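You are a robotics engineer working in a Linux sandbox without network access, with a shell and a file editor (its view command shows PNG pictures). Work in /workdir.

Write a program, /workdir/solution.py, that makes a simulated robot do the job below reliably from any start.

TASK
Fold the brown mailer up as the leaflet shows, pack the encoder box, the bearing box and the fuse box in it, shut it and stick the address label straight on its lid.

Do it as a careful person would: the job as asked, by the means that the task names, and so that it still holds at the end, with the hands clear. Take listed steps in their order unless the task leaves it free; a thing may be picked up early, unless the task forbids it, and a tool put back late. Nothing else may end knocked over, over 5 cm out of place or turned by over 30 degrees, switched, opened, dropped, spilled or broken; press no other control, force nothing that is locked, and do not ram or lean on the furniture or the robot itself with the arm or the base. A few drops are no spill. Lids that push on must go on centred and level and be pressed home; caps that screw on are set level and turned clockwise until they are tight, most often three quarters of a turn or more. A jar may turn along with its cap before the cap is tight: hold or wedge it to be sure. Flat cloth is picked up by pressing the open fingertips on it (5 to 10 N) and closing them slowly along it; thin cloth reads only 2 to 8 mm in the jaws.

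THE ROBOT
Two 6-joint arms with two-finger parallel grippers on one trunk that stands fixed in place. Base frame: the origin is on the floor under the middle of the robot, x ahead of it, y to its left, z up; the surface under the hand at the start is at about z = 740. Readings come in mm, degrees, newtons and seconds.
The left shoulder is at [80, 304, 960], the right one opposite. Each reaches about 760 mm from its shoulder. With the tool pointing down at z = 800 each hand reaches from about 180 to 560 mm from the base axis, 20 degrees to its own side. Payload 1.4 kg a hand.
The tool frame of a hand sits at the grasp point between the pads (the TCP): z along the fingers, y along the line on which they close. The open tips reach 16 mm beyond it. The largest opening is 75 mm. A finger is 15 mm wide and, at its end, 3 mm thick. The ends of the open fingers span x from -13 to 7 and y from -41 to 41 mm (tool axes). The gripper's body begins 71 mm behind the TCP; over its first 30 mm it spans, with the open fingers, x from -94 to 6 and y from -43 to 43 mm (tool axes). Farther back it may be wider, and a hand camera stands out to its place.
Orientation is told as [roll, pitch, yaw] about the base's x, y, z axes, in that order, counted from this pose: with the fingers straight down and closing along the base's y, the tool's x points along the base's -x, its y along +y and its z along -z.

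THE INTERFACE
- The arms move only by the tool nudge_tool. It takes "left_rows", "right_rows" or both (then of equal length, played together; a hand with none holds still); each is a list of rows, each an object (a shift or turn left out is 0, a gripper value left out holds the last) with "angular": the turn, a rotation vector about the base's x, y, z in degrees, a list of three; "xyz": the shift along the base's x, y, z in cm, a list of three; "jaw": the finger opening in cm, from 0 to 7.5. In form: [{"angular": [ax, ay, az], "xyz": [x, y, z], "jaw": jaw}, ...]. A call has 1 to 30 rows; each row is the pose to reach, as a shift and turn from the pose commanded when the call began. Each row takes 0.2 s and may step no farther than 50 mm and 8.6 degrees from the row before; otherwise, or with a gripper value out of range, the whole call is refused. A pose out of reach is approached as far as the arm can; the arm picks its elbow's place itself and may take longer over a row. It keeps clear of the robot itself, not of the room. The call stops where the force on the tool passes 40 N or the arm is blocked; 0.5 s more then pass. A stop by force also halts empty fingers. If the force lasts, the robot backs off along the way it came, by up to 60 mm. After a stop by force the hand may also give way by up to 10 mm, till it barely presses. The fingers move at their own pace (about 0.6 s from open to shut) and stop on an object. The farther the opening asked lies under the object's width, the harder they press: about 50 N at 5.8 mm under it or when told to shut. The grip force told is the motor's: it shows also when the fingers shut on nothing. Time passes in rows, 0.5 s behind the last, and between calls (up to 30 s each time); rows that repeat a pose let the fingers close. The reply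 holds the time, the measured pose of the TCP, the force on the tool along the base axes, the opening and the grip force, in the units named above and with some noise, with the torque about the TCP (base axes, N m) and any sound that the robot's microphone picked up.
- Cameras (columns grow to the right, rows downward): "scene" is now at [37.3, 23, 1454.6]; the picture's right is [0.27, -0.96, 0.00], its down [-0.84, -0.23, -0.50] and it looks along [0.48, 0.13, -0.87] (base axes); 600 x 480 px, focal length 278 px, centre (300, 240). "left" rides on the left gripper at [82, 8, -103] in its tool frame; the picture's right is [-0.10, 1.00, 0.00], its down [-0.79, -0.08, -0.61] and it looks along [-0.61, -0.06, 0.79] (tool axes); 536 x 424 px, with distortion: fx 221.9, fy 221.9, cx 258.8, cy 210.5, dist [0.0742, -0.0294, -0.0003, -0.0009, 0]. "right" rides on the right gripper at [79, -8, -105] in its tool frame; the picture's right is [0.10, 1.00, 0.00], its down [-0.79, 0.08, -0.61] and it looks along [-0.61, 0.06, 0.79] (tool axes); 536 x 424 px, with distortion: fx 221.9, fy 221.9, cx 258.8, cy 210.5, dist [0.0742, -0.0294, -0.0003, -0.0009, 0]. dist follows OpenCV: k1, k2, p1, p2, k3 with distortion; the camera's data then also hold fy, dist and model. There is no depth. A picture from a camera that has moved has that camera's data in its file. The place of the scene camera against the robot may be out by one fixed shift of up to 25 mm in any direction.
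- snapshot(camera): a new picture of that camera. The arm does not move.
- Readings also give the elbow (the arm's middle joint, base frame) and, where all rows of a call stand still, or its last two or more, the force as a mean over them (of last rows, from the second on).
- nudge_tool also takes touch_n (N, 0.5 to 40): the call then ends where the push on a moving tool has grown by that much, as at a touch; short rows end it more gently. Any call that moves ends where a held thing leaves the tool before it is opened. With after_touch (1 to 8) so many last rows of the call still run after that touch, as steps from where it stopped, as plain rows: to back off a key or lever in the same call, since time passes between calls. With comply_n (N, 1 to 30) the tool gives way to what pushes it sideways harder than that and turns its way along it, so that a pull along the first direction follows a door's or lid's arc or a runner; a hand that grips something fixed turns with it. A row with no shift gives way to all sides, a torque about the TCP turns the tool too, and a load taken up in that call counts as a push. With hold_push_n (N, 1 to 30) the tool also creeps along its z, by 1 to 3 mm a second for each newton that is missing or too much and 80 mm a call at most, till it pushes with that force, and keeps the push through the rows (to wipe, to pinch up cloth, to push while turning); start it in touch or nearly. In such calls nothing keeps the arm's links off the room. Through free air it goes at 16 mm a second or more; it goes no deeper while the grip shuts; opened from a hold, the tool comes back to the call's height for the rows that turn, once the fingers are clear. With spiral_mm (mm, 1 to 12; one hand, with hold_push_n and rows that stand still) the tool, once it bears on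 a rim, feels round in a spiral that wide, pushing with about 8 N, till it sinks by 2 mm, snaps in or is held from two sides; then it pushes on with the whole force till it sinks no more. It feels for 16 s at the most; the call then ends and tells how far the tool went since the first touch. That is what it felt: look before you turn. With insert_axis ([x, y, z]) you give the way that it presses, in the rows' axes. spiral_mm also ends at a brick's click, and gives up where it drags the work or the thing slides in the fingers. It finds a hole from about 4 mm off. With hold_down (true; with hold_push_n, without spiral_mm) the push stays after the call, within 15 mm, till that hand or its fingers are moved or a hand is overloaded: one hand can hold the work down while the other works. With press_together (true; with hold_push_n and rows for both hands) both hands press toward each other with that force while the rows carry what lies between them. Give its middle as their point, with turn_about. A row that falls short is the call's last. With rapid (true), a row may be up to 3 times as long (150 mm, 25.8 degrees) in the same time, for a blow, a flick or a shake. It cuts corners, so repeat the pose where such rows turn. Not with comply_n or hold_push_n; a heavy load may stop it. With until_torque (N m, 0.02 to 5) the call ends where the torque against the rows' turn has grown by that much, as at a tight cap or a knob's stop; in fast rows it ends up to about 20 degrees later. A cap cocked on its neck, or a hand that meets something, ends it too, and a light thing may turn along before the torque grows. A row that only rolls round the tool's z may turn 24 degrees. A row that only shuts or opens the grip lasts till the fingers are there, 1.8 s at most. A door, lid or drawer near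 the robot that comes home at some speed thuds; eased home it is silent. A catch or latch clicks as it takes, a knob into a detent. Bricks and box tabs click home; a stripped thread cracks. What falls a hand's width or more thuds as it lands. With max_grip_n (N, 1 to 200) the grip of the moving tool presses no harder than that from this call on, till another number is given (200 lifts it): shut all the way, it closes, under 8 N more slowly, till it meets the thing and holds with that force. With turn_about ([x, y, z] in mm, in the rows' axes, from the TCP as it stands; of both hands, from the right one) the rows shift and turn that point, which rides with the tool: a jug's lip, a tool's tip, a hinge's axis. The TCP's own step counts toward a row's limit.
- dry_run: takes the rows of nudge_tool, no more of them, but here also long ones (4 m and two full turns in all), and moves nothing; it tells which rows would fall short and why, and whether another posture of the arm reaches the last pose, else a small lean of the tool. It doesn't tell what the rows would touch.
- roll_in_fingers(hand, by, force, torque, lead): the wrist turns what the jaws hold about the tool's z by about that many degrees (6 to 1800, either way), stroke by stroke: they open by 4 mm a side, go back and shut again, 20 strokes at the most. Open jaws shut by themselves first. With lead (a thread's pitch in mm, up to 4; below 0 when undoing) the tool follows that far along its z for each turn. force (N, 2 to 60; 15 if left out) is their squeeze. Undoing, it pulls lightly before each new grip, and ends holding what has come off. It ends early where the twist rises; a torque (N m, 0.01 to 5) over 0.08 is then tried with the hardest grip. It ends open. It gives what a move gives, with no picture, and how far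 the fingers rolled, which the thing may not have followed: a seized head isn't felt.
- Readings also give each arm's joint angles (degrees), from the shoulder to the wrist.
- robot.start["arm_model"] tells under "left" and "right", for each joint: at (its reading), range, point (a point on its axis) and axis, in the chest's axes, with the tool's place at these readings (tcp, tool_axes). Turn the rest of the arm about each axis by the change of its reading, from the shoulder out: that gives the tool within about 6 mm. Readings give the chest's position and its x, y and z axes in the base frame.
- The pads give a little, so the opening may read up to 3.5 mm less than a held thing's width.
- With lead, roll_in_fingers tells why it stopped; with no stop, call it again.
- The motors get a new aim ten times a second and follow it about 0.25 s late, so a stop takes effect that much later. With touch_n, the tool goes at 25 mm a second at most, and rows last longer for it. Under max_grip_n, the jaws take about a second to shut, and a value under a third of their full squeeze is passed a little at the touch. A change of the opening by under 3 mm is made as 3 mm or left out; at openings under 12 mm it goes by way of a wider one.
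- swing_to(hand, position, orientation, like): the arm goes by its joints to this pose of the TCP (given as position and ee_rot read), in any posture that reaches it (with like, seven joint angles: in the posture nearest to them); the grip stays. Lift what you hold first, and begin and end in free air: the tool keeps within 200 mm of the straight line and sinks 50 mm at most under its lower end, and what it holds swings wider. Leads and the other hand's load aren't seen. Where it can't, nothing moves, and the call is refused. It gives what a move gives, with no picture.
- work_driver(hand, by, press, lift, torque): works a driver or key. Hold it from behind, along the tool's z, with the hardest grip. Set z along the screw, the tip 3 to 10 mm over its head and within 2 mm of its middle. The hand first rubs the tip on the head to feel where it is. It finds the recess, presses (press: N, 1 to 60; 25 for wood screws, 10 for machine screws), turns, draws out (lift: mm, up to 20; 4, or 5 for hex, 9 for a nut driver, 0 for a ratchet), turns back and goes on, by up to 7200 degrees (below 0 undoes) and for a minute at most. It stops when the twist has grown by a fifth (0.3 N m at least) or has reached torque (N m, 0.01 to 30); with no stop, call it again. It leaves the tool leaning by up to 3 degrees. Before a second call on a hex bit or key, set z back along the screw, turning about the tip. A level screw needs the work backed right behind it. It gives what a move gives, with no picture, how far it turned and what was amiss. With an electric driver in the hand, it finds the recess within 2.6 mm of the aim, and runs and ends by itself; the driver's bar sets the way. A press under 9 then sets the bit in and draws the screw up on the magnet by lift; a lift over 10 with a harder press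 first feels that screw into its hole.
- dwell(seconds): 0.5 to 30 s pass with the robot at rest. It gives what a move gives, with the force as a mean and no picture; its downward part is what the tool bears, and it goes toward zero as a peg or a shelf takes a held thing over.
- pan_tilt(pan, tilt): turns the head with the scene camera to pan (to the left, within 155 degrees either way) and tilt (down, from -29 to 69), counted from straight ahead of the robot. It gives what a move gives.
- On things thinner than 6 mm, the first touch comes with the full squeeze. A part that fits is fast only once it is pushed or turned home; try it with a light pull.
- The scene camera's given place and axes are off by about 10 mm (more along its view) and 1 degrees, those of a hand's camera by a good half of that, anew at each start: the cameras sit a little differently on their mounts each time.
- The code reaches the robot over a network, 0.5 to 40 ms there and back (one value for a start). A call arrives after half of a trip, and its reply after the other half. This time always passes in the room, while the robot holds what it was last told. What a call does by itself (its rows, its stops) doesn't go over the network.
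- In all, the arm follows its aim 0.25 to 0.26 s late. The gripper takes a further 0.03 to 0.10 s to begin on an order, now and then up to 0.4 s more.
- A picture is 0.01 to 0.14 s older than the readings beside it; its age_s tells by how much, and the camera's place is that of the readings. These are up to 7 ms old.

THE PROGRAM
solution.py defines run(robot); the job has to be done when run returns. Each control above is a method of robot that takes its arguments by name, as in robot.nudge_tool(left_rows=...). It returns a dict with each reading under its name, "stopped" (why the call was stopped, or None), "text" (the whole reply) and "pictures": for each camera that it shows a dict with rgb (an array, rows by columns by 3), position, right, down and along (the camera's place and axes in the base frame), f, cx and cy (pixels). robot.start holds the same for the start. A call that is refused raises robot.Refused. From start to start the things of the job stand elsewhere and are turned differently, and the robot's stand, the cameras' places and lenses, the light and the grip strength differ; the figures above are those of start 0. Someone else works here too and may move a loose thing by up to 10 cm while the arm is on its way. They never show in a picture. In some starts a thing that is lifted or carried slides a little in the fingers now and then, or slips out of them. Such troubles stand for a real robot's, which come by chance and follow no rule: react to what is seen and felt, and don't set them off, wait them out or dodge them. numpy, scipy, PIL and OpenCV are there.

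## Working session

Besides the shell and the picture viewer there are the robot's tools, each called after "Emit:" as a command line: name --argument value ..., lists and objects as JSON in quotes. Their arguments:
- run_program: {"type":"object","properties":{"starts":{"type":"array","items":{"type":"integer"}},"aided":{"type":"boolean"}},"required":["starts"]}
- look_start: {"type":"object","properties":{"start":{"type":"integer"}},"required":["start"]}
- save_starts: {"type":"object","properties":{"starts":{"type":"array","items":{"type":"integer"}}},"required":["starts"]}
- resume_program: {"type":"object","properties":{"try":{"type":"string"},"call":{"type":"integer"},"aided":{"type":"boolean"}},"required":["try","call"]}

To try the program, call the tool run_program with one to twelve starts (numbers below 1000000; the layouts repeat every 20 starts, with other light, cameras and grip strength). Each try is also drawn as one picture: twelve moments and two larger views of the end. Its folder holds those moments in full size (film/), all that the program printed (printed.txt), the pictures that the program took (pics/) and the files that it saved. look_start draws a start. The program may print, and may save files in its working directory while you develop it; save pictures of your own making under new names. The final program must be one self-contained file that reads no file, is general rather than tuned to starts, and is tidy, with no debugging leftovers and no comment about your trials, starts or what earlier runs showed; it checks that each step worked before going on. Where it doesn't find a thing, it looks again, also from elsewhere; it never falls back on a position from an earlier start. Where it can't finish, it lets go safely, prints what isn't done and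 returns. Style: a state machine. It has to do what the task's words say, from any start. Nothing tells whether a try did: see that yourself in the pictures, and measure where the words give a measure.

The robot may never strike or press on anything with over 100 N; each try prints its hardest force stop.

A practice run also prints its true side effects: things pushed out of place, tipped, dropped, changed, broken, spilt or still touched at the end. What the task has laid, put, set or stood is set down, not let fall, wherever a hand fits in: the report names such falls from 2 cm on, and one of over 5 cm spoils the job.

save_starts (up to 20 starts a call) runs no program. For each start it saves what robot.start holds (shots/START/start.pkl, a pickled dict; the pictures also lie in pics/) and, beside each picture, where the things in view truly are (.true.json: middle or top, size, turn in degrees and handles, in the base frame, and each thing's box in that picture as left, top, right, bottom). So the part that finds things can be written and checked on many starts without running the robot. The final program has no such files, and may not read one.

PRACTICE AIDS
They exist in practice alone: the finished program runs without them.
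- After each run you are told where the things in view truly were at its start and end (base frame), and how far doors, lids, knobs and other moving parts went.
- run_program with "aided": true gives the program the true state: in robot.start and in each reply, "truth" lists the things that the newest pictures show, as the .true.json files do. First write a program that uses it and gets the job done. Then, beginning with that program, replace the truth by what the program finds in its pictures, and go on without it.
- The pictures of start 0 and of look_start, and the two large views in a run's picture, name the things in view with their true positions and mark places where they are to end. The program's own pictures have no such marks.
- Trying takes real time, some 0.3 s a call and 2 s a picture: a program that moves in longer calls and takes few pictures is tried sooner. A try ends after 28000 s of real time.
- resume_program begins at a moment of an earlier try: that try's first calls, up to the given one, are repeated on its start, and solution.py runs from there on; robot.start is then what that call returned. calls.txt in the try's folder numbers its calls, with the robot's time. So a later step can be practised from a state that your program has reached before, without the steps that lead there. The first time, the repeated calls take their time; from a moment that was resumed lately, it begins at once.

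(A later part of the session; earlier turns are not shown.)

View /workdir/v/e174.png

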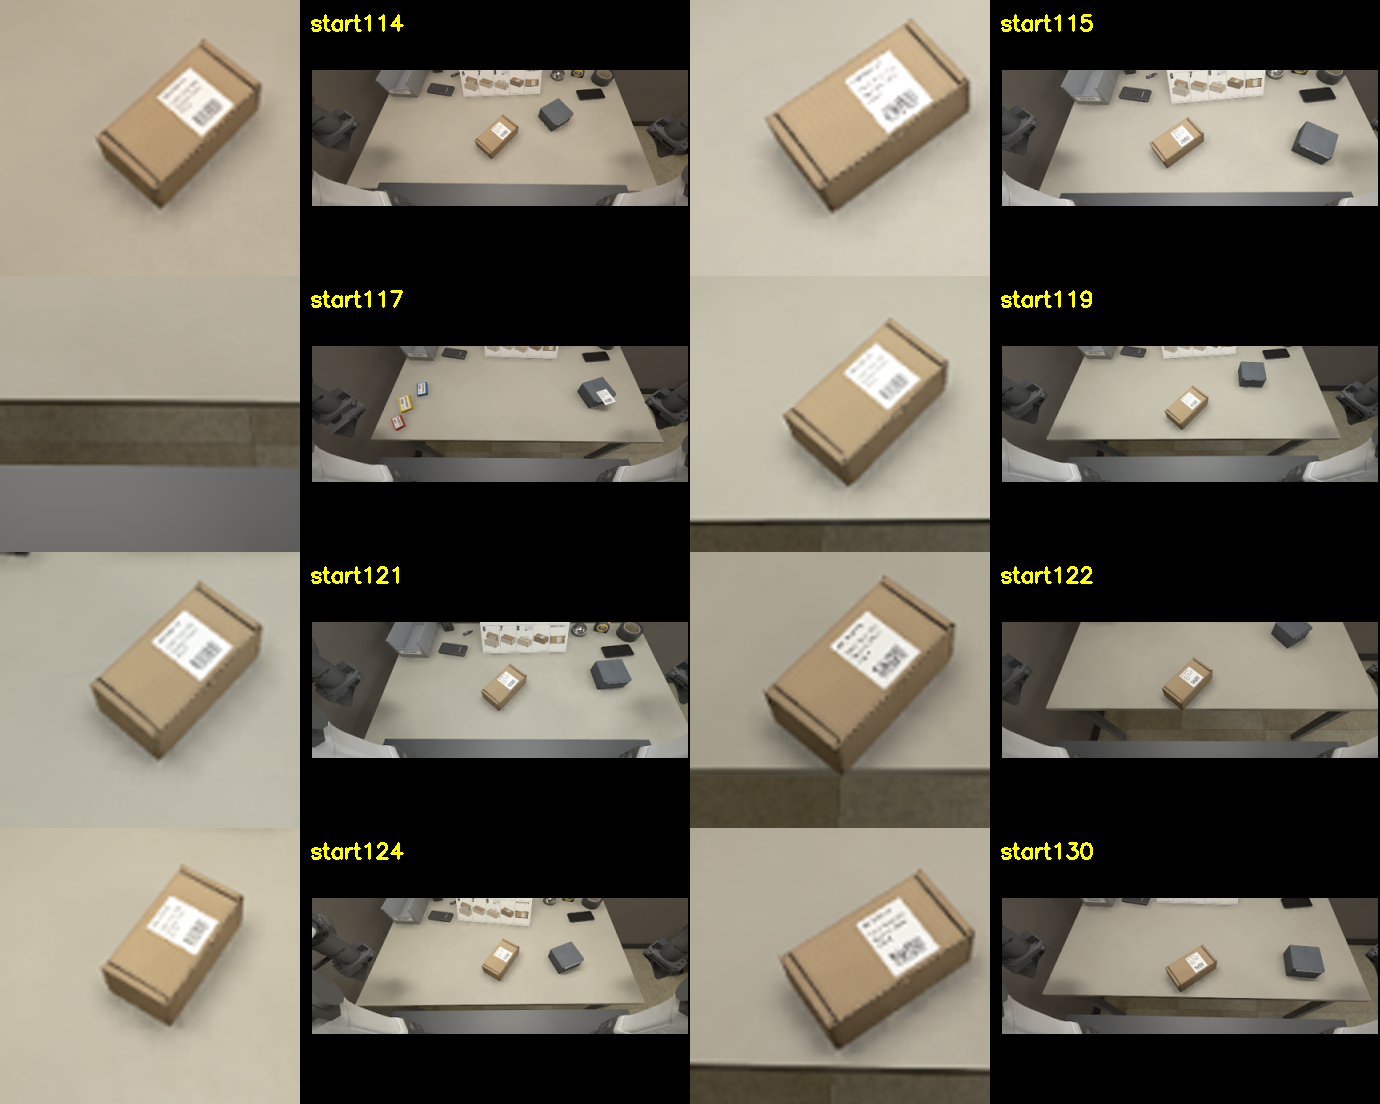

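```bash
cd /workdir && awk '/class Job/,0' solution.py
```

```text
Lengths are in mm, angles in degrees and forces in N. The state machine is the class Job.
"""
import collections
import contextlib
import copy
import functools
import re

import cv2
import numpy as np
from scipy.sparse import coo_matrix
from scipy.sparse.csgraph import dijkstra
from scipy.spatial import ConvexHull
from scipy.spatial.distance import cdist
from scipy.spatial.transform import Rotation

X, Y, Z = np.eye(3)
SIDES = ("left", "right")


# ------------------------------------------------------------------ geometry

def unit(v):
    v = np.asarray(v, float)
    return v / np.linalg.norm(v, axis=-1, keepdims=True)


def turn(rotvec):
    """Matrix of a rotation vector in degrees."""
    return cv2.Rodrigues(np.radians(np.asarray(rotvec, float)))[0]


def rotvec(R):
    return Rotation.from_matrix(R).as_rotvec(degrees=True)


def wrap(deg, period=360.0):
    return (deg + period / 2) % period - period / 2


def cosd(deg):
    return np.cos(np.radians(deg))


def sind(deg):
    return np.sin(np.radians(deg))


class Pose:
    """A rigid frame: origin p (mm) and axes R (columns)."""

    def __init__(self, p=(0, 0, 0), R=np.eye(3)):
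        self.p = np.array(p, float)
        self.R = np.array(R, float)

    def __mul__(self, other):
        return Pose(self.p + self.R @ other.p, self.R @ other.R)

    def __call__(self, points):
        return np.asarray(points, float) @ self.R.T + self.p

    def inv(self):
        return Pose(-self.R.T @ self.p, self.R.T)

    def shifted(self, shift):
        return Pose(self.p + shift, self.R)

    def nudged(self, six):
        return Pose(self.p + six[:3], turn(six[3:6]) @ self.R)

    def minus(self, other):
        return np.r_[self.p - other.p, rotvec(self.R @ other.R.T)]

    def toward(self, other, share):
        return self.nudged(other.minus(self) * share)

    @property
    def yaw(self):
        return np.degrees(np.arctan2(self.R[1, 0], self.R[0, 0]))


def flat_pose(x, y, z, yaw):
    return Pose((x, y, z), turn(Z * yaw))


FINGERS_DOWN = np.diag([-1.0, 1.0, -1.0])


def from_rpy(rpy):
    return Rotation.from_euler("xyz", rpy, degrees=True).as_matrix() @ FINGERS_DOWN


def tool_axes(along, camera_side):
    """Tool axes with the fingers along one direction and the camera toward another."""
    z = unit(along)
    y = unit(np.cross(z, camera_side))
    return np.column_stack([np.cross(y, z), y, z])


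def facing(heading, tilt):
    """Tool axes with which a hand's camera looks out along a heading, the fingers tilted that way."""
    way = np.array([cosd(heading), sind(heading), 0])
    return tool_axes(way * sind(tilt) - Z * cosd(tilt), -way)


# ---------------------------------------------------------------- kinematics

JOINT_MIN = np.array([-148, -88, 15, -88, 2, -118.0])
JOINT_MAX = np.array([173, 118, 175, 88, 178, 118.0])
SLACK = np.array([0, 0, 17, 0, 0, 0])       # kept to the lower limits: a nearly straight arm is not where it reads
UPPER_ARM, FOREARM, WRIST = 264.0, np.array([245.0, 0, 60]), 74.0
WRIST_TO_TCP = np.array([44.0, 0, 166.3])
TOOL_AT_ZERO = np.array([[0, 0, 1], [0, 1, 0], [-1, 0, 0.0]])


class Linkage:
    """One arm's kinematics; joint angles in degrees as the robot reads them."""

    def __init__(self, side):
        self.sign = 1 if side == "right" else -1
        self.root = np.array([60.0, -300.0 * self.sign, 960.0])

    def chain(self, q):
        """The tool's pose, and a point and the axis of each joint."""
        s = self.sign
        R1 = turn(Z * s * q[0])
        R2 = R1 @ turn(Y * q[1])
        R3 = R2 @ turn(Y * (q[2] - 90))
        R4 = R3 @ turn(Y * q[3])
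        R5 = R4 @ turn(Z * s * (90 - q[4]))
        R = R5 @ turn(X * s * q[5]) @ TOOL_AT_ZERO
        shoulder = self.root + 20 * R1[:, 0]
        elbow = shoulder + UPPER_ARM * R2[:, 2]
        bend = elbow + R3 @ FOREARM
        wrist = bend + WRIST * R4[:, 0]
        points = np.array([self.root, shoulder, elbow, bend, wrist, wrist])
        axes = np.array([s * Z, R1[:, 1], R1[:, 1], R1[:, 1], -s * R4[:, 2], s * R5[:, 0]])
        return Pose(wrist + R @ WRIST_TO_TCP, R), points, axes

    def forward(self, q):
        return self.chain(q)[0]

    def spine(self, q):
        """Points along the arm from the shoulder to the end of the wrist's motor."""
        _, points, axes = self.chain(q)
        return np.vstack([points[1:5], points[4] - 45 * self.sign * axes[4]])

    def inverse(self, pose):
        """Joint angles for a pose, or a stack of poses; beyond reach the elbow's angle comes out under its limit."""
        x, y, up = np.moveaxis(pose.p - pose.R @ WRIST_TO_TCP - self.root, -1, 0)
        azimuth = np.degrees(np.arctan2(y, x))
        along, across = pose.R[..., 2], pose.R[..., 0]
        ahead = lambda v: v[..., 0] * cosd(azimuth) + v[..., 1] * sind(azimuth)
        aside = lambda v: v[..., 1] * cosd(azimuth) - v[..., 0] * sind(azimuth)
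        swing = np.degrees(np.arcsin(np.clip(aside(along), -1, 1)))
        pitch = wrap(np.degrees(np.arctan2(-along[..., 2], ahead(along))) - 90) + 90
        out = np.hypot(x, y) - 20 - WRIST * cosd(pitch)
        up = up + WRIST * sind(pitch)
        fore = np.linalg.norm(FOREARM)
        c = (out ** 2 + up ** 2 - UPPER_ARM ** 2 - fore ** 2) / (2 * UPPER_ARM * fore)
        bend = np.arccos(np.clip(c, -1, 1))
        q2 = np.degrees(np.arctan2(out, up) - np.arctan2(fore * np.sin(bend), UPPER_ARM + fore * np.cos(bend)))
        q3 = np.degrees(bend + np.arctan2(FOREARM[2], FOREARM[0]))
        forward = ahead(across) * cosd(pitch) - across[..., 2] * sind(pitch)
        upward = ahead(across) * sind(pitch) + across[..., 2] * cosd(pitch)
        roll = np.degrees(np.arctan2(aside(across) * cosd(swing) - forward * sind(swing), -upward))
        s = self.sign
        return np.stack([s * azimuth, q2, q3 - 100 * np.maximum(c - 1, 0), pitch - q2 - q3 + 90, 90 - s * swing, s * roll], -1)

    def jacobian(self, q):
        """Metres of the TCP per radian of each joint."""
        pose, points, axes = self.chain(q)
        return np.cross(axes, (pose.p - points) / 1000).T


@functools.cache
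def hand_parts(width):
    """The hand as convex clouds of points in its tool's axes: two fingers, body, wrist and camera."""
    block = lambda xs, ys, zs: np.array([(x, y, z) for x in xs for y in ys for z in zs], float)
    finger = np.vstack([block((-9, 7), (0, 3), (16,)), block((-32, 7), (0, 6), (-14,)), block((-75, 7), (0, 25), (-53, -70))])
    return [(finger + Y * width / 2) * [1, s, 1] for s in (-1, 1)] + [
        block((-94, -44, 8), (-44, 0, 44), (-60, -101)), block((-80, -8), (-36, 36), (-101, -200)),
        block((60, 110), (-30, 30), (-90, -135))]


@functools.cache
def hand_faces(width):
    """The planes that bound each of the hand's parts."""
    return [np.unique(ConvexHull(part).equations.round(3), axis=0) for part in hand_parts(width)]


def hand_gap(pose, width, points):
    """How far each point lies from the hand, at the least."""
    local = (points - pose.p) @ pose.R
    return np.min([(local @ faces[:, :3].T + faces[:, 3]).max(1) for faces in hand_faces(round(width))], 0)


def segment_gap(a, b, points):
    along = np.clip((points - a) @ (b - a) / ((b - a) @ (b - a)), 0, 1)
    return np.linalg.norm(points - a - along[:, None] * (b - a), axis=1)


def hand_cloud(width):
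    """Points all over the hand."""
    parts = hand_parts(width)
    return np.vstack([((part[:, None] + part) / 2)[np.triu_indices(len(part))] for part in parts])


BULK = np.array([(x, s * y, z) for x, y, z in ((-9, 34, -6), (-6, 48, -57), (-75, 39, -64), (83, 8, -123)) for s in (-1, 1)]
                + [(-34, 0, -173)], float)
BULK_RADII = np.array([23, 23, 24, 24, 33, 33, 19, 19, 36])         # balls around the hand that the robot keeps off itself
SHELF = 156, 428, 858                                                # how far the plate that bears the arms reaches


def trunk_gap(bulk):
    """How far a hand, given by its BULK points along the last axis but one, keeps off the robot's shelf and shoulders."""
    x, y, z = np.moveaxis(bulk, -1, 0)
    outside = lambda *beyond: np.linalg.norm(np.maximum(beyond, 0), axis=0) + np.minimum(np.max(beyond, 0), 0)
    shelf = outside(x - SHELF[0], np.abs(y) - SHELF[1], z - SHELF[2])
    shoulder = outside(np.hypot(x - 60, np.abs(y) - 300) - 62, z - 1000)
    return (np.min([shelf, shoulder, x - 40], 0) - BULK_RADII).min(-1) - 5


# -------------------------------------------------------------------- motion

PLAY = np.array([0.42, 0.6, 0.95, 1.27, 1.03, 0.82])     # degrees by which friction holds each joint back
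PLAY_PER_LOAD = np.array([0.0, 0.1, 0.0, 0.0, 0.0, 0.0])
DROOP = np.array([0.0, -0.25, -0.08, 0.0, 0.0, 0.0])
STIFFNESS = np.array([80.0, 80, 80, 10, 10, 10])         # N m per radian
BACKLASH = np.array([0.18, 0.01, 0.0, 0.02, 0.06, 0.03])
FLEX = 0.07                                              # the links' give, as a share of the motors'
SAG = np.array([0.0, 0.06, 0.03, 0.35, 0.5, 0.1])        # degrees per N m of the arm's own weight
MASSES = np.array([1.5, 1.0, 0.45, 0.4, 0.75])
MOST_STRAIN = 80.0                                       # mm by which a command may lie beyond what the hand touches
ROW_MM, ROW_DEG, ROW_JOINT_DEG, MAX_ROWS = 48.0, 8.3, 12.0, 30

# What calibration finds for each arm: joint offsets, the shift and turn of its root, those of its camera.
USUAL_ERRORS = np.r_[np.zeros(10), -0.93, np.zeros(7)]
ERROR_SPREAD = np.r_[1, 0.4, 0.4, 4, 2, 4, 15, 8, 8, 0.25, 0.25, 0.25, 5, 5, 5, 0.5, 0.5, 0.5]


class Trouble(Exception):
    """Something went wrong that looking again and trying anew may mend."""


class OutOfReach(Trouble):
    """The robot would not go as far as it was told."""


class Step:
    """One row of a hand's path: true pose, opening (mm) and the force (N) to press with."""

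    def __init__(self, pose, jaw=None, push=None):
        self.pose, self.jaw, self.push = pose, jaw, np.zeros(3) if push is None else push


class Arm:
    def __init__(self, side, reading):
        self.side = side
        self.link = Linkage(side)
        self.errors = USUAL_ERRORS.copy()
        self.read(reading)
        self.command = self.link.forward(self.q)
        self.mount = self.command.inv() * View(reading["pictures"][side]).pose
        self.white = np.ones(3)
        self.load = np.zeros((0, 3))        # points on what the hand carries, in its tool's axes
        self.heading, self.stopped = np.zeros(6), False
        self.goal = self.pose
        self.jaw = self.width

    def read(self, reading):
        get = lambda name: reading[f"{self.side}_{name}"]
        self.q = self.link.inverse(Pose(get("position"), from_rpy(get("ee_rot"))))
        self.force = np.array(get("ft_force"))
        self.width = get("grip_width")

    def weight(self, q):
        """The torque (N m) of the arm's own weight at each joint."""
        pose, points, axes = self.link.chain(q)
        centres = np.vstack([(points[1:5] + points[2:]) / 2, pose([-35, 0, -95])])
        torques = np.cross((centres - points[:, None]) / 1000, -9.81 * Z) @ axes[..., None]
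        return np.triu(torques[..., 0], -1) @ MASSES

    def root(self, errors):
        R = turn(errors[9:12])
        return Pose(self.link.root + errors[6:9] - R @ self.link.root, R)

    def tool(self, joints, errors):
        return self.root(errors) * self.link.forward(joints + errors[:6])

    def camera(self, joints, errors):
        return self.tool(joints, errors) * self.mount.nudged(errors[12:])

    @property
    def joints(self):
        """The joint readings with what the gears and links give way."""
        lead = self.link.inverse(self.command) - self.q
        return self.q + SAG * self.weight(self.q) - BACKLASH * np.clip(lead / PLAY, -1, 1) - FLEX * lead

    @property
    def pose(self):
        return self.tool(self.joints, self.errors)

    def joints_for(self, pose):
        q = self.link.inverse(self.root(self.errors).inv() * pose) - self.errors[:6]
        return q - SAG * self.weight(q)

    def margin(self, pose):
        """Degrees left to the nearest joint limit, for a pose or a stack of poses; below zero it is out of reach."""
        root = self.root(self.errors).inv()
        q = self.link.inverse(Pose(root(pose.p), root.R @ pose.R)) - self.errors[:6]
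        return np.minimum(q - JOINT_MIN - SLACK, JOINT_MAX - q).min(-1)

    def spare(self, pose):
        """Like the margin, with every five millimetres between the hand and the trunk counted as a degree."""
        return min(self.margin(pose), trunk_gap(self.link.forward(self.joints_for(pose))(BULK)) / 5)

    def solids(self):
        """The hand and the forearm as convex clouds of points."""
        pose, spine = self.pose, self.link.spine(self.q)
        cube = np.array([(x, y, z) for x in (-1, 1) for y in (-1, 1) for z in (-1, 1)]) * 42
        links = [np.vstack([a + cube, b + cube]) for a, b in zip(spine, spine[1:])]
        return [pose(part) for part in hand_parts(round(self.width))] + links

    def rows_between(self, a, b):
        """How many rows it takes from one command to another, for the tool's step and the joints' pace."""
        gap, swing = b.minus(a), np.abs(self.link.inverse(b) - self.link.inverse(a)).max()
        return int(max(np.linalg.norm(gap[:3]) / ROW_MM, np.linalg.norm(gap[3:]) / ROW_DEG, min(swing / ROW_JOINT_DEG, 6))) + 1

    def caught_up(self):
        return self.stopped or (np.abs(self.link.inverse(self.command) - DROOP - self.q) < 1.6 * PLAY + 0.5).all()

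    def commands(self, steps):
        """Poses to command so that the joints, held back by friction, follow the steps.

        A push is lessened where its command would lie in the trunk, which the robot would refuse."""
        q, poses = self.q.copy(), []
        for step in steps:
            wanted = self.joints_for(step.pose)
            moving = np.abs(wanted - q) > 0.2
            self.heading = np.where(moving, np.sign(wanted - q), 0.7 * self.heading)
            q = np.where(moving, wanted, q)
            J = self.link.jacobian(wanted)
            torque = J.T @ step.push
            torque /= max(1, 1000 * np.linalg.norm(J @ (torque / STIFFNESS)) / MOST_STRAIN)
            play = PLAY + PLAY_PER_LOAD * np.abs(torque - self.weight(wanted))
            aim = wanted + DROOP + self.heading * (BACKLASH + (1 + FLEX) * play)
            strain = (1 + FLEX) * np.degrees(torque / STIFFNESS)
            for share in (1, 0.85, 0.7, 0.55, 0.4):
                pose = self.link.forward(np.clip(aim + share * strain, JOINT_MIN + 0.5, JOINT_MAX - 0.5))
                if not step.push.any() or trunk_gap(pose(BULK)) > 10:
                    break
            poses.append(pose)
        return poses


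def line(start, end, mm=40.0, deg=7.0, jaw=None, push=None):
    """Steps along a straight line."""
    d = end.minus(start)
    n = int(max(1, np.ceil(np.linalg.norm(d[:3]) / mm), np.ceil(np.linalg.norm(d[3:]) / deg)))
    return [Step(start.nudged(d * (i + 1) / n), jaw, push) for i in range(n)]
< truncated lines 362-2501 >
...)):
                return found
        raise Trouble("a thing is nowhere to be seen")

    def find_box(self, name, anew=False):
        table = self.rig.table
        if anew or name not in table.boxes:
            centres = np.array([(x, y) for y in (300, 100, 480) for x in (270, 450, 600)], float)
            finder = lambda view: find_box(view, name, None, table if name in self.handled else None)
            table.update(table.label, table.boxes | {name: self.search(self.rig.left, finder, centres)})
        return table.boxes[name]

    def flat_box(self, name, anew=False):
        """A box, laid flat first if it has tumbled."""
        rig, box = self.rig, self.find_box(name, anew)
        for _ in range(3):
            if box.flat:
                return box
            heading = np.degrees(np.arctan2(*(box.pose.p - rig.left.link.root)[1::-1]))
            axes = turn(28 * box.pose.R[:, 0]) @ facing(heading, 5)
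            rig.reach(rig.left, vantage(rig, rig.left, box.pose.p, axes, 240), 75, settle=2)
            box = find_box(rig.look(rig.left), name, Block(box.size, box.place), rig.table) or box
            if not box.flat:
                topple_box(rig, Block(box.size, box.place))
                box = self.find_box(name, True)
        raise Trouble(f"the {name} does not lie flat")

    def find_label(self):
        table = self.rig.table
        centres = np.array([(x, y) for y in (-300, -480, -130) for x in (350, 550)], float)
        table.update(self.search(self.rig.right, find_label, centres), table.boxes)
        return table.label

    def sight_label(self, side):
        """The label as the right hand sees it from close by, at the height at which it feels the feeder's top."""
        rig, arm = self.rig, self.rig.right
        for _ in range(3):
            label = self.find_label()
            pose = label.pose * label_grip(40, side)
            rig.reach(arm, pose.shifted(-70 * pose.R[:, 2]), 60, settle=2)
            view = rig.look(arm)
            seen = find_label(view)
            if seen and np.linalg.norm((seen.pose.p - label.pose.p)[:2]) < 25:
                spots = [seen.pose([43 * s, 20, 0]) for s in (-1, 1)]
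                level = feel_level(rig, arm, max(spots, key=lambda spot: arm.spare(Pose(spot, pose.R) * Pose(-TIP))), pose.R)
                return Block(LABEL, (*view.on_level(view.project(seen.pose.p), level)[:2], seen.place[2]), level)
        raise Trouble("the label is not where it was seen")

    def label_left_behind(self):
        """Tells whether the label is still on its feeder, and so not in the fingers."""
        rig = self.rig
        self.park()
        label = find_label(rig.overview())
        if label and np.linalg.norm(label.pose.p - rig.table.label.pose.p) < 120:
            rig.right.load = np.zeros((0, 3))
            return True
        return False

    def lies_inside(self, name, level):
        rig = self.rig
        stack = rig.mailer.pose(STACK + Z * level)
        expected = Block(GOODS[name], (*stack[:2], rig.mailer.place[2]), stack[2])
        inside = lambda box: box and (np.abs(rig.mailer.pose.inv()(box.pose.p)[:2]) < (60, 38)).all()
        if any(inside(find_box(view, name, expected)) for view in self.views):
            return True
        rig.reach(rig.left, vantage(rig, rig.left, stack, facing(rig.mailer.place[2], -5), 260), settle=2)
        return inside(find_box(rig.look(rig.left), name, expected, rig.table))

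    # ---- moving things

    def park(self, *arms):
        for arm in arms or self.rig.arms.values():
            if np.linalg.norm(arm.goal.p - parked(arm).p) > 30:
                self.rig.reach(arm, parked(arm))

    def place_cost(self, works, places):
        """How badly places suit the first work, and a little how they suit those that could follow there."""
        rig, first, mailer = self.rig, works[0], self.rig.mailer
        off = places - first.home
        near = np.abs(wrap(off[:, 2])) < 36
        cost = np.where(near, 1.5 * np.linalg.norm(off[:, :2], axis=1) + 10 * np.abs(wrap(off[:, 2])), 10 * HOPELESS)
        for name, place in self.shunned:
            cost += (name == first.name) * 5 * REGRIP * np.exp(-apart(places, place, 35, 18) ** 2)
        for work in works:
            if abs(work.home[2] - first.home[2]) > 10:
                break
            more = work_cost(rig, work.act, mailer, places[near])
            mailer = work.after(mailer)
            more += shape_cost(rig.table, mailer, places[near])
            cost[near] += more if work is first else np.minimum(more, 4 * REGRIP)
        return cost

    def bring(self, works, bearable=2 * REGRIP):
        """Moves the mailer, grip by grip, to where the works go well."""
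        rig = self.rig
        for _ in range(12):
            mailer = rig.mailer
            here = (self.place_cost(works, mailer.place[None]) + shape_cost(rig.table, mailer, mailer.place[None]))[0]
            if here < bearable:
                return
            cost, grip, places = way_to(rig, mailer, self.place_cost(works, PLACES))
            worth = grip and here > cost + REGRIP / 2 and (here > HOPELESS / 3 or apart(places, mailer.place, 11, 6).max() > 1)
            if worth and isinstance(grip, WallGrip):
                self.park(rig.other(grip.arm))
            place = grip.slide(mailer, places) if worth else None
            if place is None:
                if here >= HOPELESS:
                    raise Trouble(f"there is no place to {works[0].name}")
                return
            rig.mailer = Mailer(place, mailer.angles)
            self.watch([Guess(rig.mailer, {FRONT: 6, BACK: 5} if mailer[FRONT] > 32 else {})], 10)
            if here < HOPELESS / 3 and apart(rig.mailer.place, mailer.place, 4, 2) < 1:
                return
        raise Trouble("the mailer does not come into place")

    def approach(self, work):
        """Parks an arm that a work doesn't need, and takes the first that it does to its start; returns that one."""
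        rig, sketch = self.rig, Sketch(work.act, self.rig.mailer)
        side, pose, jaw = sketch.first
        arm = rig.arms[side]
        if not getattr(sketch, rig.other(arm).side).steps:
            self.park(rig.other(arm))
        rig.reach(arm, pose, jaw, settle=1)
        return arm

    def perform(self, work):
        """Does a work where the mailer lies, and sees whether it came out right."""
        rig, before = self.rig, self.rig.mailer
        if not self.still_there(self.approach(work)):
            self.watch(shift=12)
            if np.abs(rig.mailer.place - before.place).max() > 12:
                raise Trouble("the mailer has been moved")
            self.approach(work)
        before = rig.mailer
        self.unsure = work.guesses(before)
        try:
            work.act(rig, before)
        except OutOfReach:
            self.shunned.append((work.name, before.place))
            raise
        rig.mailer = work.after(rig.mailer)
        self.watch(work.guesses(Mailer(rig.mailer.place, before.angles)), 6)
        self.unsure = None
        if work.done and not work.done(rig.mailer):
            raise Trouble(f"failed to {work.name}")

    def box_poses(self, box, grips, spare=3.5):
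        """The grips by which the left hand can lift a box, each with the tool's pose; those over other things come last."""
        arm, ends = self.rig.left, (box.pose, box.pose * Pose(R=turn(Z * 180)))
        poses = [(grip, end * grip) for grip in grips for end in ends]
        poses = [(grip, pose) for grip, pose in poses if min(arm.spare(pose), arm.spare(pose.shifted(60 * Z))) > spare]
        return sorted(poses, key=lambda each: self.rig.table.clutter[cell_of(each[1](HAND))].min() < 0)

    def pick(self, name, grips):
        """Lifts a box, after a close look at it, by the first of some grips that can; returns the grip."""
        rig, arm = self.rig, self.rig.left
        for _ in range(4):
            box = self.flat_box(name)
            if not (poses := self.box_poses(box, grips)):
                break
            grip, pose = poses[0]
            rig.reach(arm, pose.shifted(60 * Z), 75, settle=2)
            seen = find_box(rig.look(arm), name, Block(box.size, box.place), rig.table if name in self.handled else None)
            if not seen:
                self.find_box(name, True)
                continue
            others = {other: each for other, each in rig.table.boxes.items() if other != name}
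            rig.table.update(rig.table.label, others | {name: seen})
            if seen.flat and np.linalg.norm(seen.pose.p - box.pose.p) < 15 and (poses := self.box_poses(seen, [grip], 2)):
                rig.table.update(rig.table.label, others)
                self.handled.add(name)
                self.taken_at = min((each for _, each in poses), key=lambda each: np.linalg.norm(each.minus(pose)))
                take_box(rig, seen, self.taken_at)
                return grip
        raise Trouble(f"the {name} cannot be taken")

    def spot_for(self, name, grip):
        """The best place for a box to wait that a grip reaches, and by how much it beats the box's own."""
        rig, box, table = self.rig, self.find_box(name), self.rig.table
        spots = np.mgrid[250:640:15, 150:620:15].reshape(2, -1).T.astype(float)
        radial = np.degrees(np.arctan2(*(spots - rig.left.link.root[:2]).T[::-1]))
        places = np.vstack([box.place, box.place + [0, 0, 180], np.c_[spots, radial]])
        rim = placed(places, np.mgrid[-1:1:3j, -1:1:3j, 0:1].reshape(3, -1).T * (box.size + [0, 30, 0]) / 2 + Z * TABLE)
        boxes = table.boxes
        table.update(table.label, {other: each for other, each in boxes.items() if other != name})
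        room = table.clearance(rim).min(1)
        table.update(table.label, boxes)
        off_card = cdist(places[:, :2], rig.mailer.locate(SKIN, SKIN_PANEL)[:, :2]).min(1) - 60
        spare = lambda grip: reach_left(rig.left, [grip.shifted(Z * (TABLE + up)) for up in (0, 60)], places)
        crowding = lambda grip: shortfall(least(lambda points: table.clutter[cell_of(points)], places, grip(HAND)), 20)
        packing = box_grip(PACK_LEANS[0], 8)
        cost = (np.maximum(410 - np.linalg.norm(places[:, :2] - WORK_ZONE, axis=1), 0) + 50 * np.minimum(crowding(packing), 3)
                + 300 * (shortfall(spare(packing) - 3, 6) + shortfall(table.support(rim).min(1), 20)))
        cramped = shortfall(room, 20) + shortfall(off_card, 20) + crowding(grip)
        cost[2:] += (40 + 300 * cramped + HOPELESS * (spare(grip) < 4))[2:]
        return places[2 + cost[2:].argmin()], cost[:2].min() - cost[2:].min()

    def put_aside(self, name):
        """Moves a box to a better place to wait, if there is one."""
        rig = self.rig
        grips = [box_grip(lean, 5) for lean in (10, 20, 0, -10, 30, -20, 38, -30, -38, 45)]
        for attempt in range(3):
            if poses := self.box_poses(self.flat_box(name, attempt > 0), grips):
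                break
            pull_box(rig, self.find_box(name))
        else:
            raise Trouble(f"the {name} is out of reach")
        place, gain = self.spot_for(name, poses[0][0])
        if gain > 0:
            spot = Block(GOODS[name], place)
            grip = self.pick(name, [grip for grip in grips if self.box_poses(spot, [grip])])
            pose = self.box_poses(spot, [grip])[0][1]
            rig.reach(rig.left, pose.shifted(45 * Z))
            leave_box(rig, pose.shifted(-3 * Z), spot.size[1], 22, 55)
            rig.table.update(rig.table.label, rig.table.boxes | {name: spot})

    def label_side(self):
        """The side of the right hand's camera with which it can both take and lay the label."""
        rig = self.rig

        def cost(side):
            pose = rig.table.label.pose * label_grip(40, side)
            spare = min(rig.right.margin(pose), rig.right.margin(pose.shifted(-70 * pose.R[:, 2])))
            laying = functools.partial(lay_label, camera_side=side)
            return work_cost(rig, laying, rig.mailer, rig.mailer.place[None])[0] + 4000 * shortfall(spare, 7)

        return min((-1, 1), key=cost)

    def closing(self):
        """All that is done once the mailer is shut and can no longer be moved."""
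        side = self.label_side()

        def act(rig, mailer):
            shut(rig, mailer)
            press_lid(rig, mailer)
            lay_label(rig, mailer, side)
            smooth_label(rig, mailer)

        return Work("shut and label it", OPEN, act)

    # ---- when things go wrong

    def free_hands(self):
        """Lets go of the mailer and draws the hands back from it; a box in the hand goes back to where it lay."""
        rig, left = self.rig, self.rig.left
        if left.width < 30:
            left.load = np.zeros((0, 3))
        wider = lambda arm: (arm.width > 0.3) * (20 if arm.pose(TIP)[2] < TABLE + WALL + 12 else 75)
        low = {arm: None if len(arm.load) else min(arm.width + wider(arm), 75)
               for arm in rig.arms.values() if arm.pose.p[2] < TABLE + 190}
        for up, ahead, back in ((45, 0, 25), (50, 0, 0), (25, 25, 0)):
            for arm, width in list(low.items()):
                pose = arm.pose
                steps = [Step(pose, width)] * 2 + line(pose, pose.shifted(up * Z + ahead * X - back * pose.R[:, 2]), mm=12)
                with contextlib.suppress(*self.troubles):
                    rig.play({arm: steps}, **({} if len(arm.load) else {"max_grip_n": 200}))
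                    del low[arm]
        if len(left.load):
            rig.reach(left, self.taken_at.shifted(40 * Z))
            leave_box(rig, self.taken_at, left.width, 20, 55)

    def recover(self):
        """Frees the hands; nothing more is done till the mailer has been found again."""
        if self.rig.head:
            self.unsure = self.unsure or [Guess(self.rig.mailer)]
            with contextlib.suppress(*self.troubles):
                self.free_hands()

    def find_mailer(self):
        """Looks for the mailer about where it should be, and else over the whole table with the arms out of the way."""
        rig = self.rig
        try:
            self.watch(self.unsure, 12)
        except Trouble:
            self.park()
            blank = find_blank(rig.overview())
            self.observe([], self.unsure + ([Guess(Mailer(blank.place, rig.mailer.angles))] if blank else []), 12)
        self.unsure = None

    def give_up(self):
        """Leaves the hands clear and tells what is left to do."""
        with contextlib.suppress(*self.troubles):
            self.free_hands()
            self.park()
        left = [work.name for work in FOLDS[self.fold_number:]]
        left += [f"pack the {name}" for name in GOODS if name not in self.packed]
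        left += ["shut the lid"] * (STATES.index(self.state) <= STATES.index("shut")) + ["stick the label on"]
        print(f"Gave up in the state '{self.state}'. Not done: {', '.join(left)}.")


def run(robot):
    Job(robot).run()
```

```bash
cd /workdir && sed -n 1395,1480p solution.py; sed -n 2355,2400p solution.py; grep -n "^def way_to" -A48 solution.py; grep -n "^def shape_cost" -A16 solution.py; grep -n "^PLACES" -B3 -A3 solution.py; grep -n "^class WallGrip" -A42 solution.py; sed -n '845,900p' runs/175_start146/calls.txt | cut -c1-150 | head -5; grep -n "" runs/175_start146/calls.txt | sed -n '775,815p' | cut -c1-170
```

```text
    rig.play({rig.left: line(rig.left.goal, start, mm=15) + [hook(a, push=1) for a in np.linspace(mailer["lid"], most, 14)]}, 1)
    rig.play({rig.left: [hook(a) for a in np.linspace(most, -30, 6)]})
    rig.go(rig.left, rig.left.goal.shifted(40 * Z))
    leave_wall(rig, rig.right)


def bend_tuck(rig, mailer, lid=-108, most=122):
    """Takes the tuck flap by its edge and leads it down behind the box, which bends both its crease and the lid's."""
    def on(lid, tuck, width, beyond=0.0):
        frame = mailer.bent({"lid": lid, "tuck": tuck}).frame("tuck")
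        R = frame.R @ tool_axes([sind(35), -cosd(35), 0], -X)
        return Step(Pose(frame([-35, TUCK_HINGE + 40, -CARD / 2]) - R @ (TIP + Z * beyond), R), width)

    start = mailer["lid"], mailer["tuck"]
    take_wall(rig, rig.right, mailer.pose * front_grip(1, 30, 38), 2)
    rig.reach(rig.left, on(*start, 50, 45).pose, 50)
    rig.play({rig.left: line(rig.left.goal, on(*start, 50).pose, mm=15) + [on(*start, 14)] * 2})
    rig.play({rig.left: [on(*start, 0)]}, 2, max_grip_n=20)
    rig.play({rig.left: [on(*row, 0) for row in blend([start, (lid, most)], 14)]}, 1)
    rig.wait(10)
    rest = 0.6 * (lid + 15), 0.6 * (most - 15)
    rig.play({rig.left: [on(*row, 0) for row in blend([(lid, most), rest], 8)]})
    rig.play({rig.left: [on(*rest, 40)] * 2 + line(on(*rest, 40).pose, on(*rest, 40, 45).pose, mm=20)}, max_grip_n=200)
    leave_wall(rig, rig.right)


def ease_wing(rig, mailer, s, to=91):
    """Pushes a wing that stands too far in back out; from that side it hardly springs."""
    def on(angle, gap=0.0, push=0.0):
        frame = mailer.bent({("wing", s): angle}).frame(("wing", s))
        return touch(frame, (s * (WING_HINGE + 48), LID_HINGE + 50), leaning(mailer, -10, 15 * s), 1, gap, push)

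    arm, angle = rig.left, mailer["wing", s]
    rig.reach(arm, on(angle, 15).pose.shifted(40 * Z), 0)
    rig.go(arm, on(angle, 15).pose, mm=15)
    rig.play({arm: [on(angle, 5)] + [on(a, push=0.6) for a in np.linspace(angle, to, 4)]}, 2)
    rig.play({arm: [on(angle, 8)] + line(on(angle, 8).pose, on(angle, 8).pose.shifted(40 * Z))})


def shut(rig, mailer):
    """Closes the lid with the fingers astride it and the tuck flap, which they keep bent till it is behind the front wall."""
    bench = Bench(rig, mailer, (0, HALF_DEPTH), Y, -X, 28)
    ridge = lambda lid: np.array([0, WALL]) + (TUCK_HINGE - LID_HINGE) * ray(90 + lid)
    on_lid = lambda lid: ridge(lid) - 36 * ray(90 + lid) + CARD / 2 * ray(lid)

    def astride(lid, tuck, push=0.0, alone=1, gap=0.0):
        on_tuck = ridge(lid) + 40 * ray(90 + lid + tuck) + (CARD / 2 + gap) * ray(lid + tuck)
        span = on_tuck - on_lid(lid)
        lean = min(np.degrees(np.arctan2(span[1], span[0])), np.interp(lid, (-60, -10), (9, 36)))
        width = min(np.linalg.norm(span) + 25 * alone, 70)
        return bench.step(on_tuck, lean, width, INNER, width, push * ray(180 + lid + tuck * alone))

    def atop(lid, push, lean, width):
        return bench.step(on_lid(lid), lean, width, OUTER, width, push * ray(180 + lid))

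    def follow(keys, step, rows):
        for pair in zip(keys, keys[1:]):
            bench.play([step(*row) for row in blend(pair, rows)])

    raising = [(-35, 74, 1.5, 1), (-20, 90, 2.5, 1), (-12, 108, 3, 1), (-8, 120, 3.5, 1), (-4, 124, 0.3, 0), (15, 124, 0, 0)]
    start = mailer["lid"], mailer["tuck"], 0, 1
    *raising, upright = np.maximum(raising, np.add(start, (5, 2, 0, -1)))
    rig.reach(bench.arm, astride(*start, 20).pose, astride(*start).jaw)
    bench.play([astride(*start, 20), astride(*start, 10)])
    follow([start, *raising, upright], astride, 4)
    slid = rig.glance(Guess(mailer.bent({"lid": 8, "tuck": 126}), {"lid": 8, "tuck": 5}), shift=7)
    if slid:
        rig.mailer, bench = slid, Bench(rig, slid, (0, HALF_DEPTH), Y, -X, 28)
    if (not slid or slid["lid"] < 2) and rig.attempt < 2:
        follow([(lid, tuck, 0, alone) for lid, tuck, _, alone in (upright, *raising[::-1])], astride, 3)
        raise Trouble("the lid has not followed the fingers")
    follow([upright, (36, 124, 0, 0), (48, 124, 0.3, 0), (60, 122, 0.5, 0)], astride, 4)
    follow([(60, 0.5, -26, 42), (66, 2, -19, 50), (70, 2.5, -9, 62), (76, 2.5, 0, 74), (84, 3, 0, 74), (90, 4, 0, 74)], atop, 3)
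    bench.play([atop(90, 8, 0, 74)], 2)
    bench.rise(60)


def press_lid(rig, mailer):
    """Presses the lid home near its front edge, where the tuck flap locks."""
    def on(angle, gap=0.0, push=0.0):
        return touch(mailer.bent({"lid": angle}).frame("lid"), (0, TUCK_HINGE - 20), leaning(mailer, 25, -10), -1, gap, push)

    rig.reach(rig.left, on(mailer["lid"], 35).pose, 0)
    rig.play({rig.left: [on(mailer["lid"], gap) for gap in (25, 15, 7)]
              + [on(a, push=2) for a in np.linspace(mailer["lid"], 91, 4)]})
    rig.play({rig.left: [on(91, push=push) for push in (4, 6, 8, 10)]}, 2)
        work(grip).act(rig, rig.mailer)
        self.watch([Guess(rig.mailer, {"lid": 3, "tuck": 2, ("wing", -1): 4, ("wing", 1): 4})])
        if not self.lies_inside(name, level):
            raise Trouble(f"the {name} is not in the mailer")

    def shut(self):
        if not SHUT_LID.done(self.rig.mailer):
            if not LIFT_LID.done(self.rig.mailer):
                self.perform(LIFT_LID)
            for s in (-1, 1):
                if self.rig.mailer["wing", s] > 96.5:
                    work = Work("ease the wing", OPEN, functools.partial(ease_wing, s=s), {("wing", s): (89, 6)})
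                    self.bring([work])
                    self.perform(work)
            self.bring([self.closing()])
            self.perform(SHUT_LID)
        self.perform(PRESS_LID)
        return "peel"

    def peel(self):
        self.observe([])
        self.label_hand = self.label_side()
        take_label(self.rig, self.sight_label(self.label_hand), self.label_hand)
        return "stick"

    def stick(self):
        """Sees how the label sits in the fingers and lays it on the lid."""
        rig, side = self.rig, self.label_hand
        if not len(rig.right.load):
            return "smooth"
        self.observe([])
        rig.reach(rig.right, over_lid(rig.mailer, side), settle=1)
        tool = rig.right.pose
        held = tool * held_label(side)
        rig.reach(rig.left, vantage(rig, rig.left, held.p, facing(rig.mailer.place[2] - 50, 0), 230), 75, settle=2)
        seen = find_label_near(rig.look(rig.left), held)
        if seen:
            rig.go(rig.left, rig.left.goal.shifted(-50 * rig.left.goal.R[:, 2]))
        elif self.label_left_behind():
            return "peel"
        elif not rig.attempt:
            raise Trouble("the label is not seen in the fingers")
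        lay_label(rig, rig.mailer, side, held_label(side) * seen.inv() * tool if seen else Pose())
        return "smooth"

    def smooth(self):
2167:def way_to(rig, mailer, goal_cost):
2168-    """The cheapest way to a good place: its whole cost, the first grip and the places along which that leads."""
2169-    grips, count, edges = grips_for(rig, mailer), len(PLACES), []
2170-    if not grips:
2171-        return np.inf, None, None
2172-    a, b, length = neighbours()
2173-    risk = shape_cost(rig.table, mailer, PLACES)
2174-    for layer, grip in enumerate(grips, 1):
2175-        good = grip.works(PLACES)
2176-        both, nodes = good[a] & good[b], np.nonzero(good)[0].astype(np.int32)
2177-        edges.append((a[both] + layer * count, b[both] + layer * count, (length * (1 + (risk[a] + risk[b]) / 300))[both]))
2178-        edges.append((nodes, nodes + layer * count, np.full(len(nodes), REGRIP / 2)))
2179-    rows, columns, weights = map(np.concatenate, zip(*edges))
2180-    start = apart(PLACES, mailer.place, *GRID_STEP[1:]).argmin()
2181-    graph = coo_matrix((weights, (rows, columns)), shape=(count * (len(grips) + 1),) * 2)
2182-    far, before, _ = dijkstra(graph, False, start + count * np.arange(1, len(grips) + 1), True, min_only=True)
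2183-    total = far[:count] + goal_cost + risk + REGRIP / 2
2184-    if np.isinf(total.min()):
2185-        return np.inf, None, None
2186-    path = [total.argmin()]
2187-    while before[path[0]] >= 0:
2188-        path.insert(0, before[path[0]])
2189-    held = np.array(path[:[node < count for node in path].index(True)])
2190-    places = np.vstack([mailer.place, PLACES[held[len(held) > 1:] % count]])
2191-    places[:, 2] = np.unwrap(places[:, 2], period=360)
2192-    for _ in range(3):
2193-        places[1:-1] = (places[:-2] + 2 * places[1:-1] + places[2:]) / 4
2194-    return total.min(), grips[held[0] // count - 1], np.vstack([places[0], blend(places, 2)])
2195-
2196-
2197-# ------------------------------------------------------------------- the job
2198-
2199-class Work:
2200-    """A piece of work on the mailer: the place that suits it, how it is done, how it leaves the creases, and its test.
2201-
2202-    An outcome gives (angle, spread) for each crease that changes; mishaps are the outcomes of its known failures."""
2203-
2204-    def __init__(self, name, home, act, outcome=(), done=None, mishaps=()):
2205-        self.name, self.home, self.act, self.done = name, np.array(home, float), act, done
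2206-        self.outcome, self.mishaps = dict(outcome), mishaps
2207-
2208-    def after(self, mailer, outcome=None):
2209-        outcome = self.outcome if outcome is None else outcome
2210-        return mailer.bent({name: angle for name, (angle, _) in outcome.items() if angle is not None})
2211-
2212-    def guesses(self, mailer):
2213-        """How the mailer may look afterwards: as it should, after a mishap, or unchanged."""
2214-        spreads = lambda outcome: {name: spread for name, (_, spread) in (self.outcome | outcome).items()}
2215-        return [Guess(self.after(mailer, outcome), spreads(outcome)) for outcome in (self.outcome, *self.mishaps, {})]
1979:def shape_cost(table, mailer, places):
1980-    """How badly the mailer suits each place: by coming near other things, the robot or the table's edge."""
1981-    outline = at_origin(mailer).locate(CORNERS, CORNER_PANEL)
1982-    off_stand = lambda points: np.minimum(np.maximum(points[..., 0] - 150, TABLE + 50 - points[..., 2]), points[..., 0] - 50)
1983-    room = least(lambda points: np.minimum(table.clearance(points), off_stand(points)), places, outline)
1984-    support = least(table.support, places, [outline.mean(0), np.zeros(3)])
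1985-    return 1500 * (shortfall(room, 30) + shortfall(support - 30, 45))
1986-
1987-
1988-def work_cost(rig, work, mailer, places):
1989-    """How badly each place suits some work: for the arms' reach, the hands' room and the table's support."""
1990-    sketch, cost = Sketch(work, at_origin(mailer)), np.zeros(len(places))
1991-    for arm, steps in ((rig.left, sketch.left.steps), (rig.right, sketch.right.steps)):
1992-        if steps:
1993-            spare = reach_left(arm, thinned([yielded(step) for step in steps] + [step.pose for step in steps], 14, 6), places)
1994-            cost += np.where(spare > 0, 1500 * shortfall(spare, 7), HOPELESS)
1995-            live = places[cost < HOPELESS]
1884-# ------------------------------------------------ where to put the mailer
1885-
1886-GRID_STEP = np.array([15, 15, 10])
1887:PLACES = np.mgrid[215:591:15, -210:271:15, -180:180:10].astype(float)
1888:PLACES_SHAPE, PLACES = PLACES.shape[1:], PLACES.reshape(3, -1).T
1889-HOPELESS, REGRIP = 8000.0, 300.0        # costs are reckoned in millimetres of way
1890-
1891-
2085:class WallGrip:
2086-    """Slides the mailer by an upright wall."""
2087-
2088-    def __init__(self, rig, arm, pose):
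2089-        self.rig, self.arm, self.pose, self.entry = rig, arm, pose, pose.shifted(50 * Z)
2090-
2091-    def works(self, places):
2092-        pose = self.pose.shifted(Z * (TABLE + CARD))
2093-        good = reach_left(self.arm, [pose.shifted(-10 * Z), self.entry.shifted(Z * (TABLE + CARD))], places) > 5
2094-        good[good] = least(self.rig.table.clearance, places[good], pose(HAND)) > 15
2095-        return good
2096-
2097-    def take(self, mailer):
2098-        take_wall(self.rig, self.arm, mailer.pose * self.pose)
2099-
2100-    def leave(self, mailer):
2101-        leave_wall(self.rig, self.arm)
2102-
2103-    def slide(self, mailer, places):
2104-        self.take(mailer)
2105-        track = [Mailer(place).pose * self.pose for place in places]
2106-        try:
2107-            self.rig.play({self.arm: [Step(b, push=1.2 * onward(a, b) - 2 * Z) for a, b in zip(track, track[1:])]}, 1)
2108-        finally:
2109-            reached = np.argmin([np.linalg.norm(pose.minus(self.arm.pose)) for pose in track])
2110-            self.rig.mailer = Mailer(places[reached], mailer.angles)
2111-        self.rig.expect(self.arm, 0.3, 14)
2112-        self.leave(Mailer(places[-1], mailer.angles))
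2113-        return places[-1]
2114-
2115-
2116-class FrontPinch(WallGrip):
2117-    """Slides the mailer by its leaning front wall, which stands upright meanwhile."""
2118-
2119-    def __init__(self, rig, arm, camera_side):
2120-        self.rig, self.arm, self.camera_side = rig, arm, camera_side
2121-        bench, down = self.bench(Mailer((0, 0, 0))), -Z * (TABLE + CARD)
2122-        self.pose, self.entry = bench.hand(ray(90) * 33, 0).shifted(down), bench.hand(ray(50) * 38, 10).shifted(down + 60 * Z)
2123-
2124-    def bench(self, mailer):
2125-        bench = Bench(self.rig, mailer, (-30, -HALF_DEPTH), -Y, self.camera_side * X)
2126-        bench.arm = self.arm
2127-        return bench
845 1334.7 s snapshot
846 1337.7 s nudge_tool
847 1341.3 s nudge_tool
775:775 1268.7 s dwell
776:776 1269.8 s dwell
777:777 1270.9 s dwell
778:778 1270.9 s snapshot
779:779 1270.9 s snapshot
780:780 1275.2 s nudge_tool
781:781 1277.8 s nudge_tool
782:782 1277.8 s snapshot
783:783 1277.8 s snapshot
784:784 1278.9 s nudge_tool
785:785 1280.0 s nudge_tool
786:786 1281.5 s nudge_tool
787:787 1283.0 s nudge_tool
788:788 1284.6 s nudge_tool
789:789 1286.1 s nudge_tool
790:790 1288.1 s nudge_tool
791:791 1289.6 s nudge_tool
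792:792 1289.6 s snapshot
793:793 1291.3 s nudge_tool
794:794 1292.8 s nudge_tool
795:795 1294.3 s nudge_tool
796:796 1295.8 s nudge_tool
797:797 1297.1 s nudge_tool
798:798 1298.5 s nudge_tool
799:799 1299.8 s nudge_tool
800:800 1301.1 s nudge_tool
801:801 1302.2 s nudge_tool
802:802 1303.3 s nudge_tool
803:803 1305.8 s nudge_tool
804:804 1309.6 s nudge_tool
805:805 1309.6 s snapshot
806:806 1309.6 s snapshot
807:807 1310.7 s dwell
808:808 1311.8 s dwell
809:809 1312.9 s dwell
810:810 1312.9 s snapshot
811:811 1315.4 s nudge_tool
812:812 1316.8 s nudge_tool
813:813 1316.8 s snapshot
814:814 1316.9 s snapshot
815:815 1316.9 s snapshot
```

```bash
cd /workdir && python3 - <<'E'
import cv2,glob,numpy as np
fs=sorted(glob.glob('runs/175_start146/pics/*.png'))
fs=[f for f in fs if 795<=int(f.split('/')[-1][:3])<=855]
fs=fs[-16:]
ims=[]
for f in fs:
    im=cv2.imread(f)
    if 'scene' in f: im=im[190:370,130:370]
    im=cv2.resize(im,(440,340))
    cv2.putText(im,f.split('/')[-1],(5,20),0,0.6,(0,255,255),2); ims.append(im)
while len(ims)%4: ims.append(ims[0]*0)
cv2.imwrite('v/b.png',np.vstack([np.hstack(ims[i:i+4]) for i in range(0,len(ims),4)]))
E
```

```text
(no output)
```

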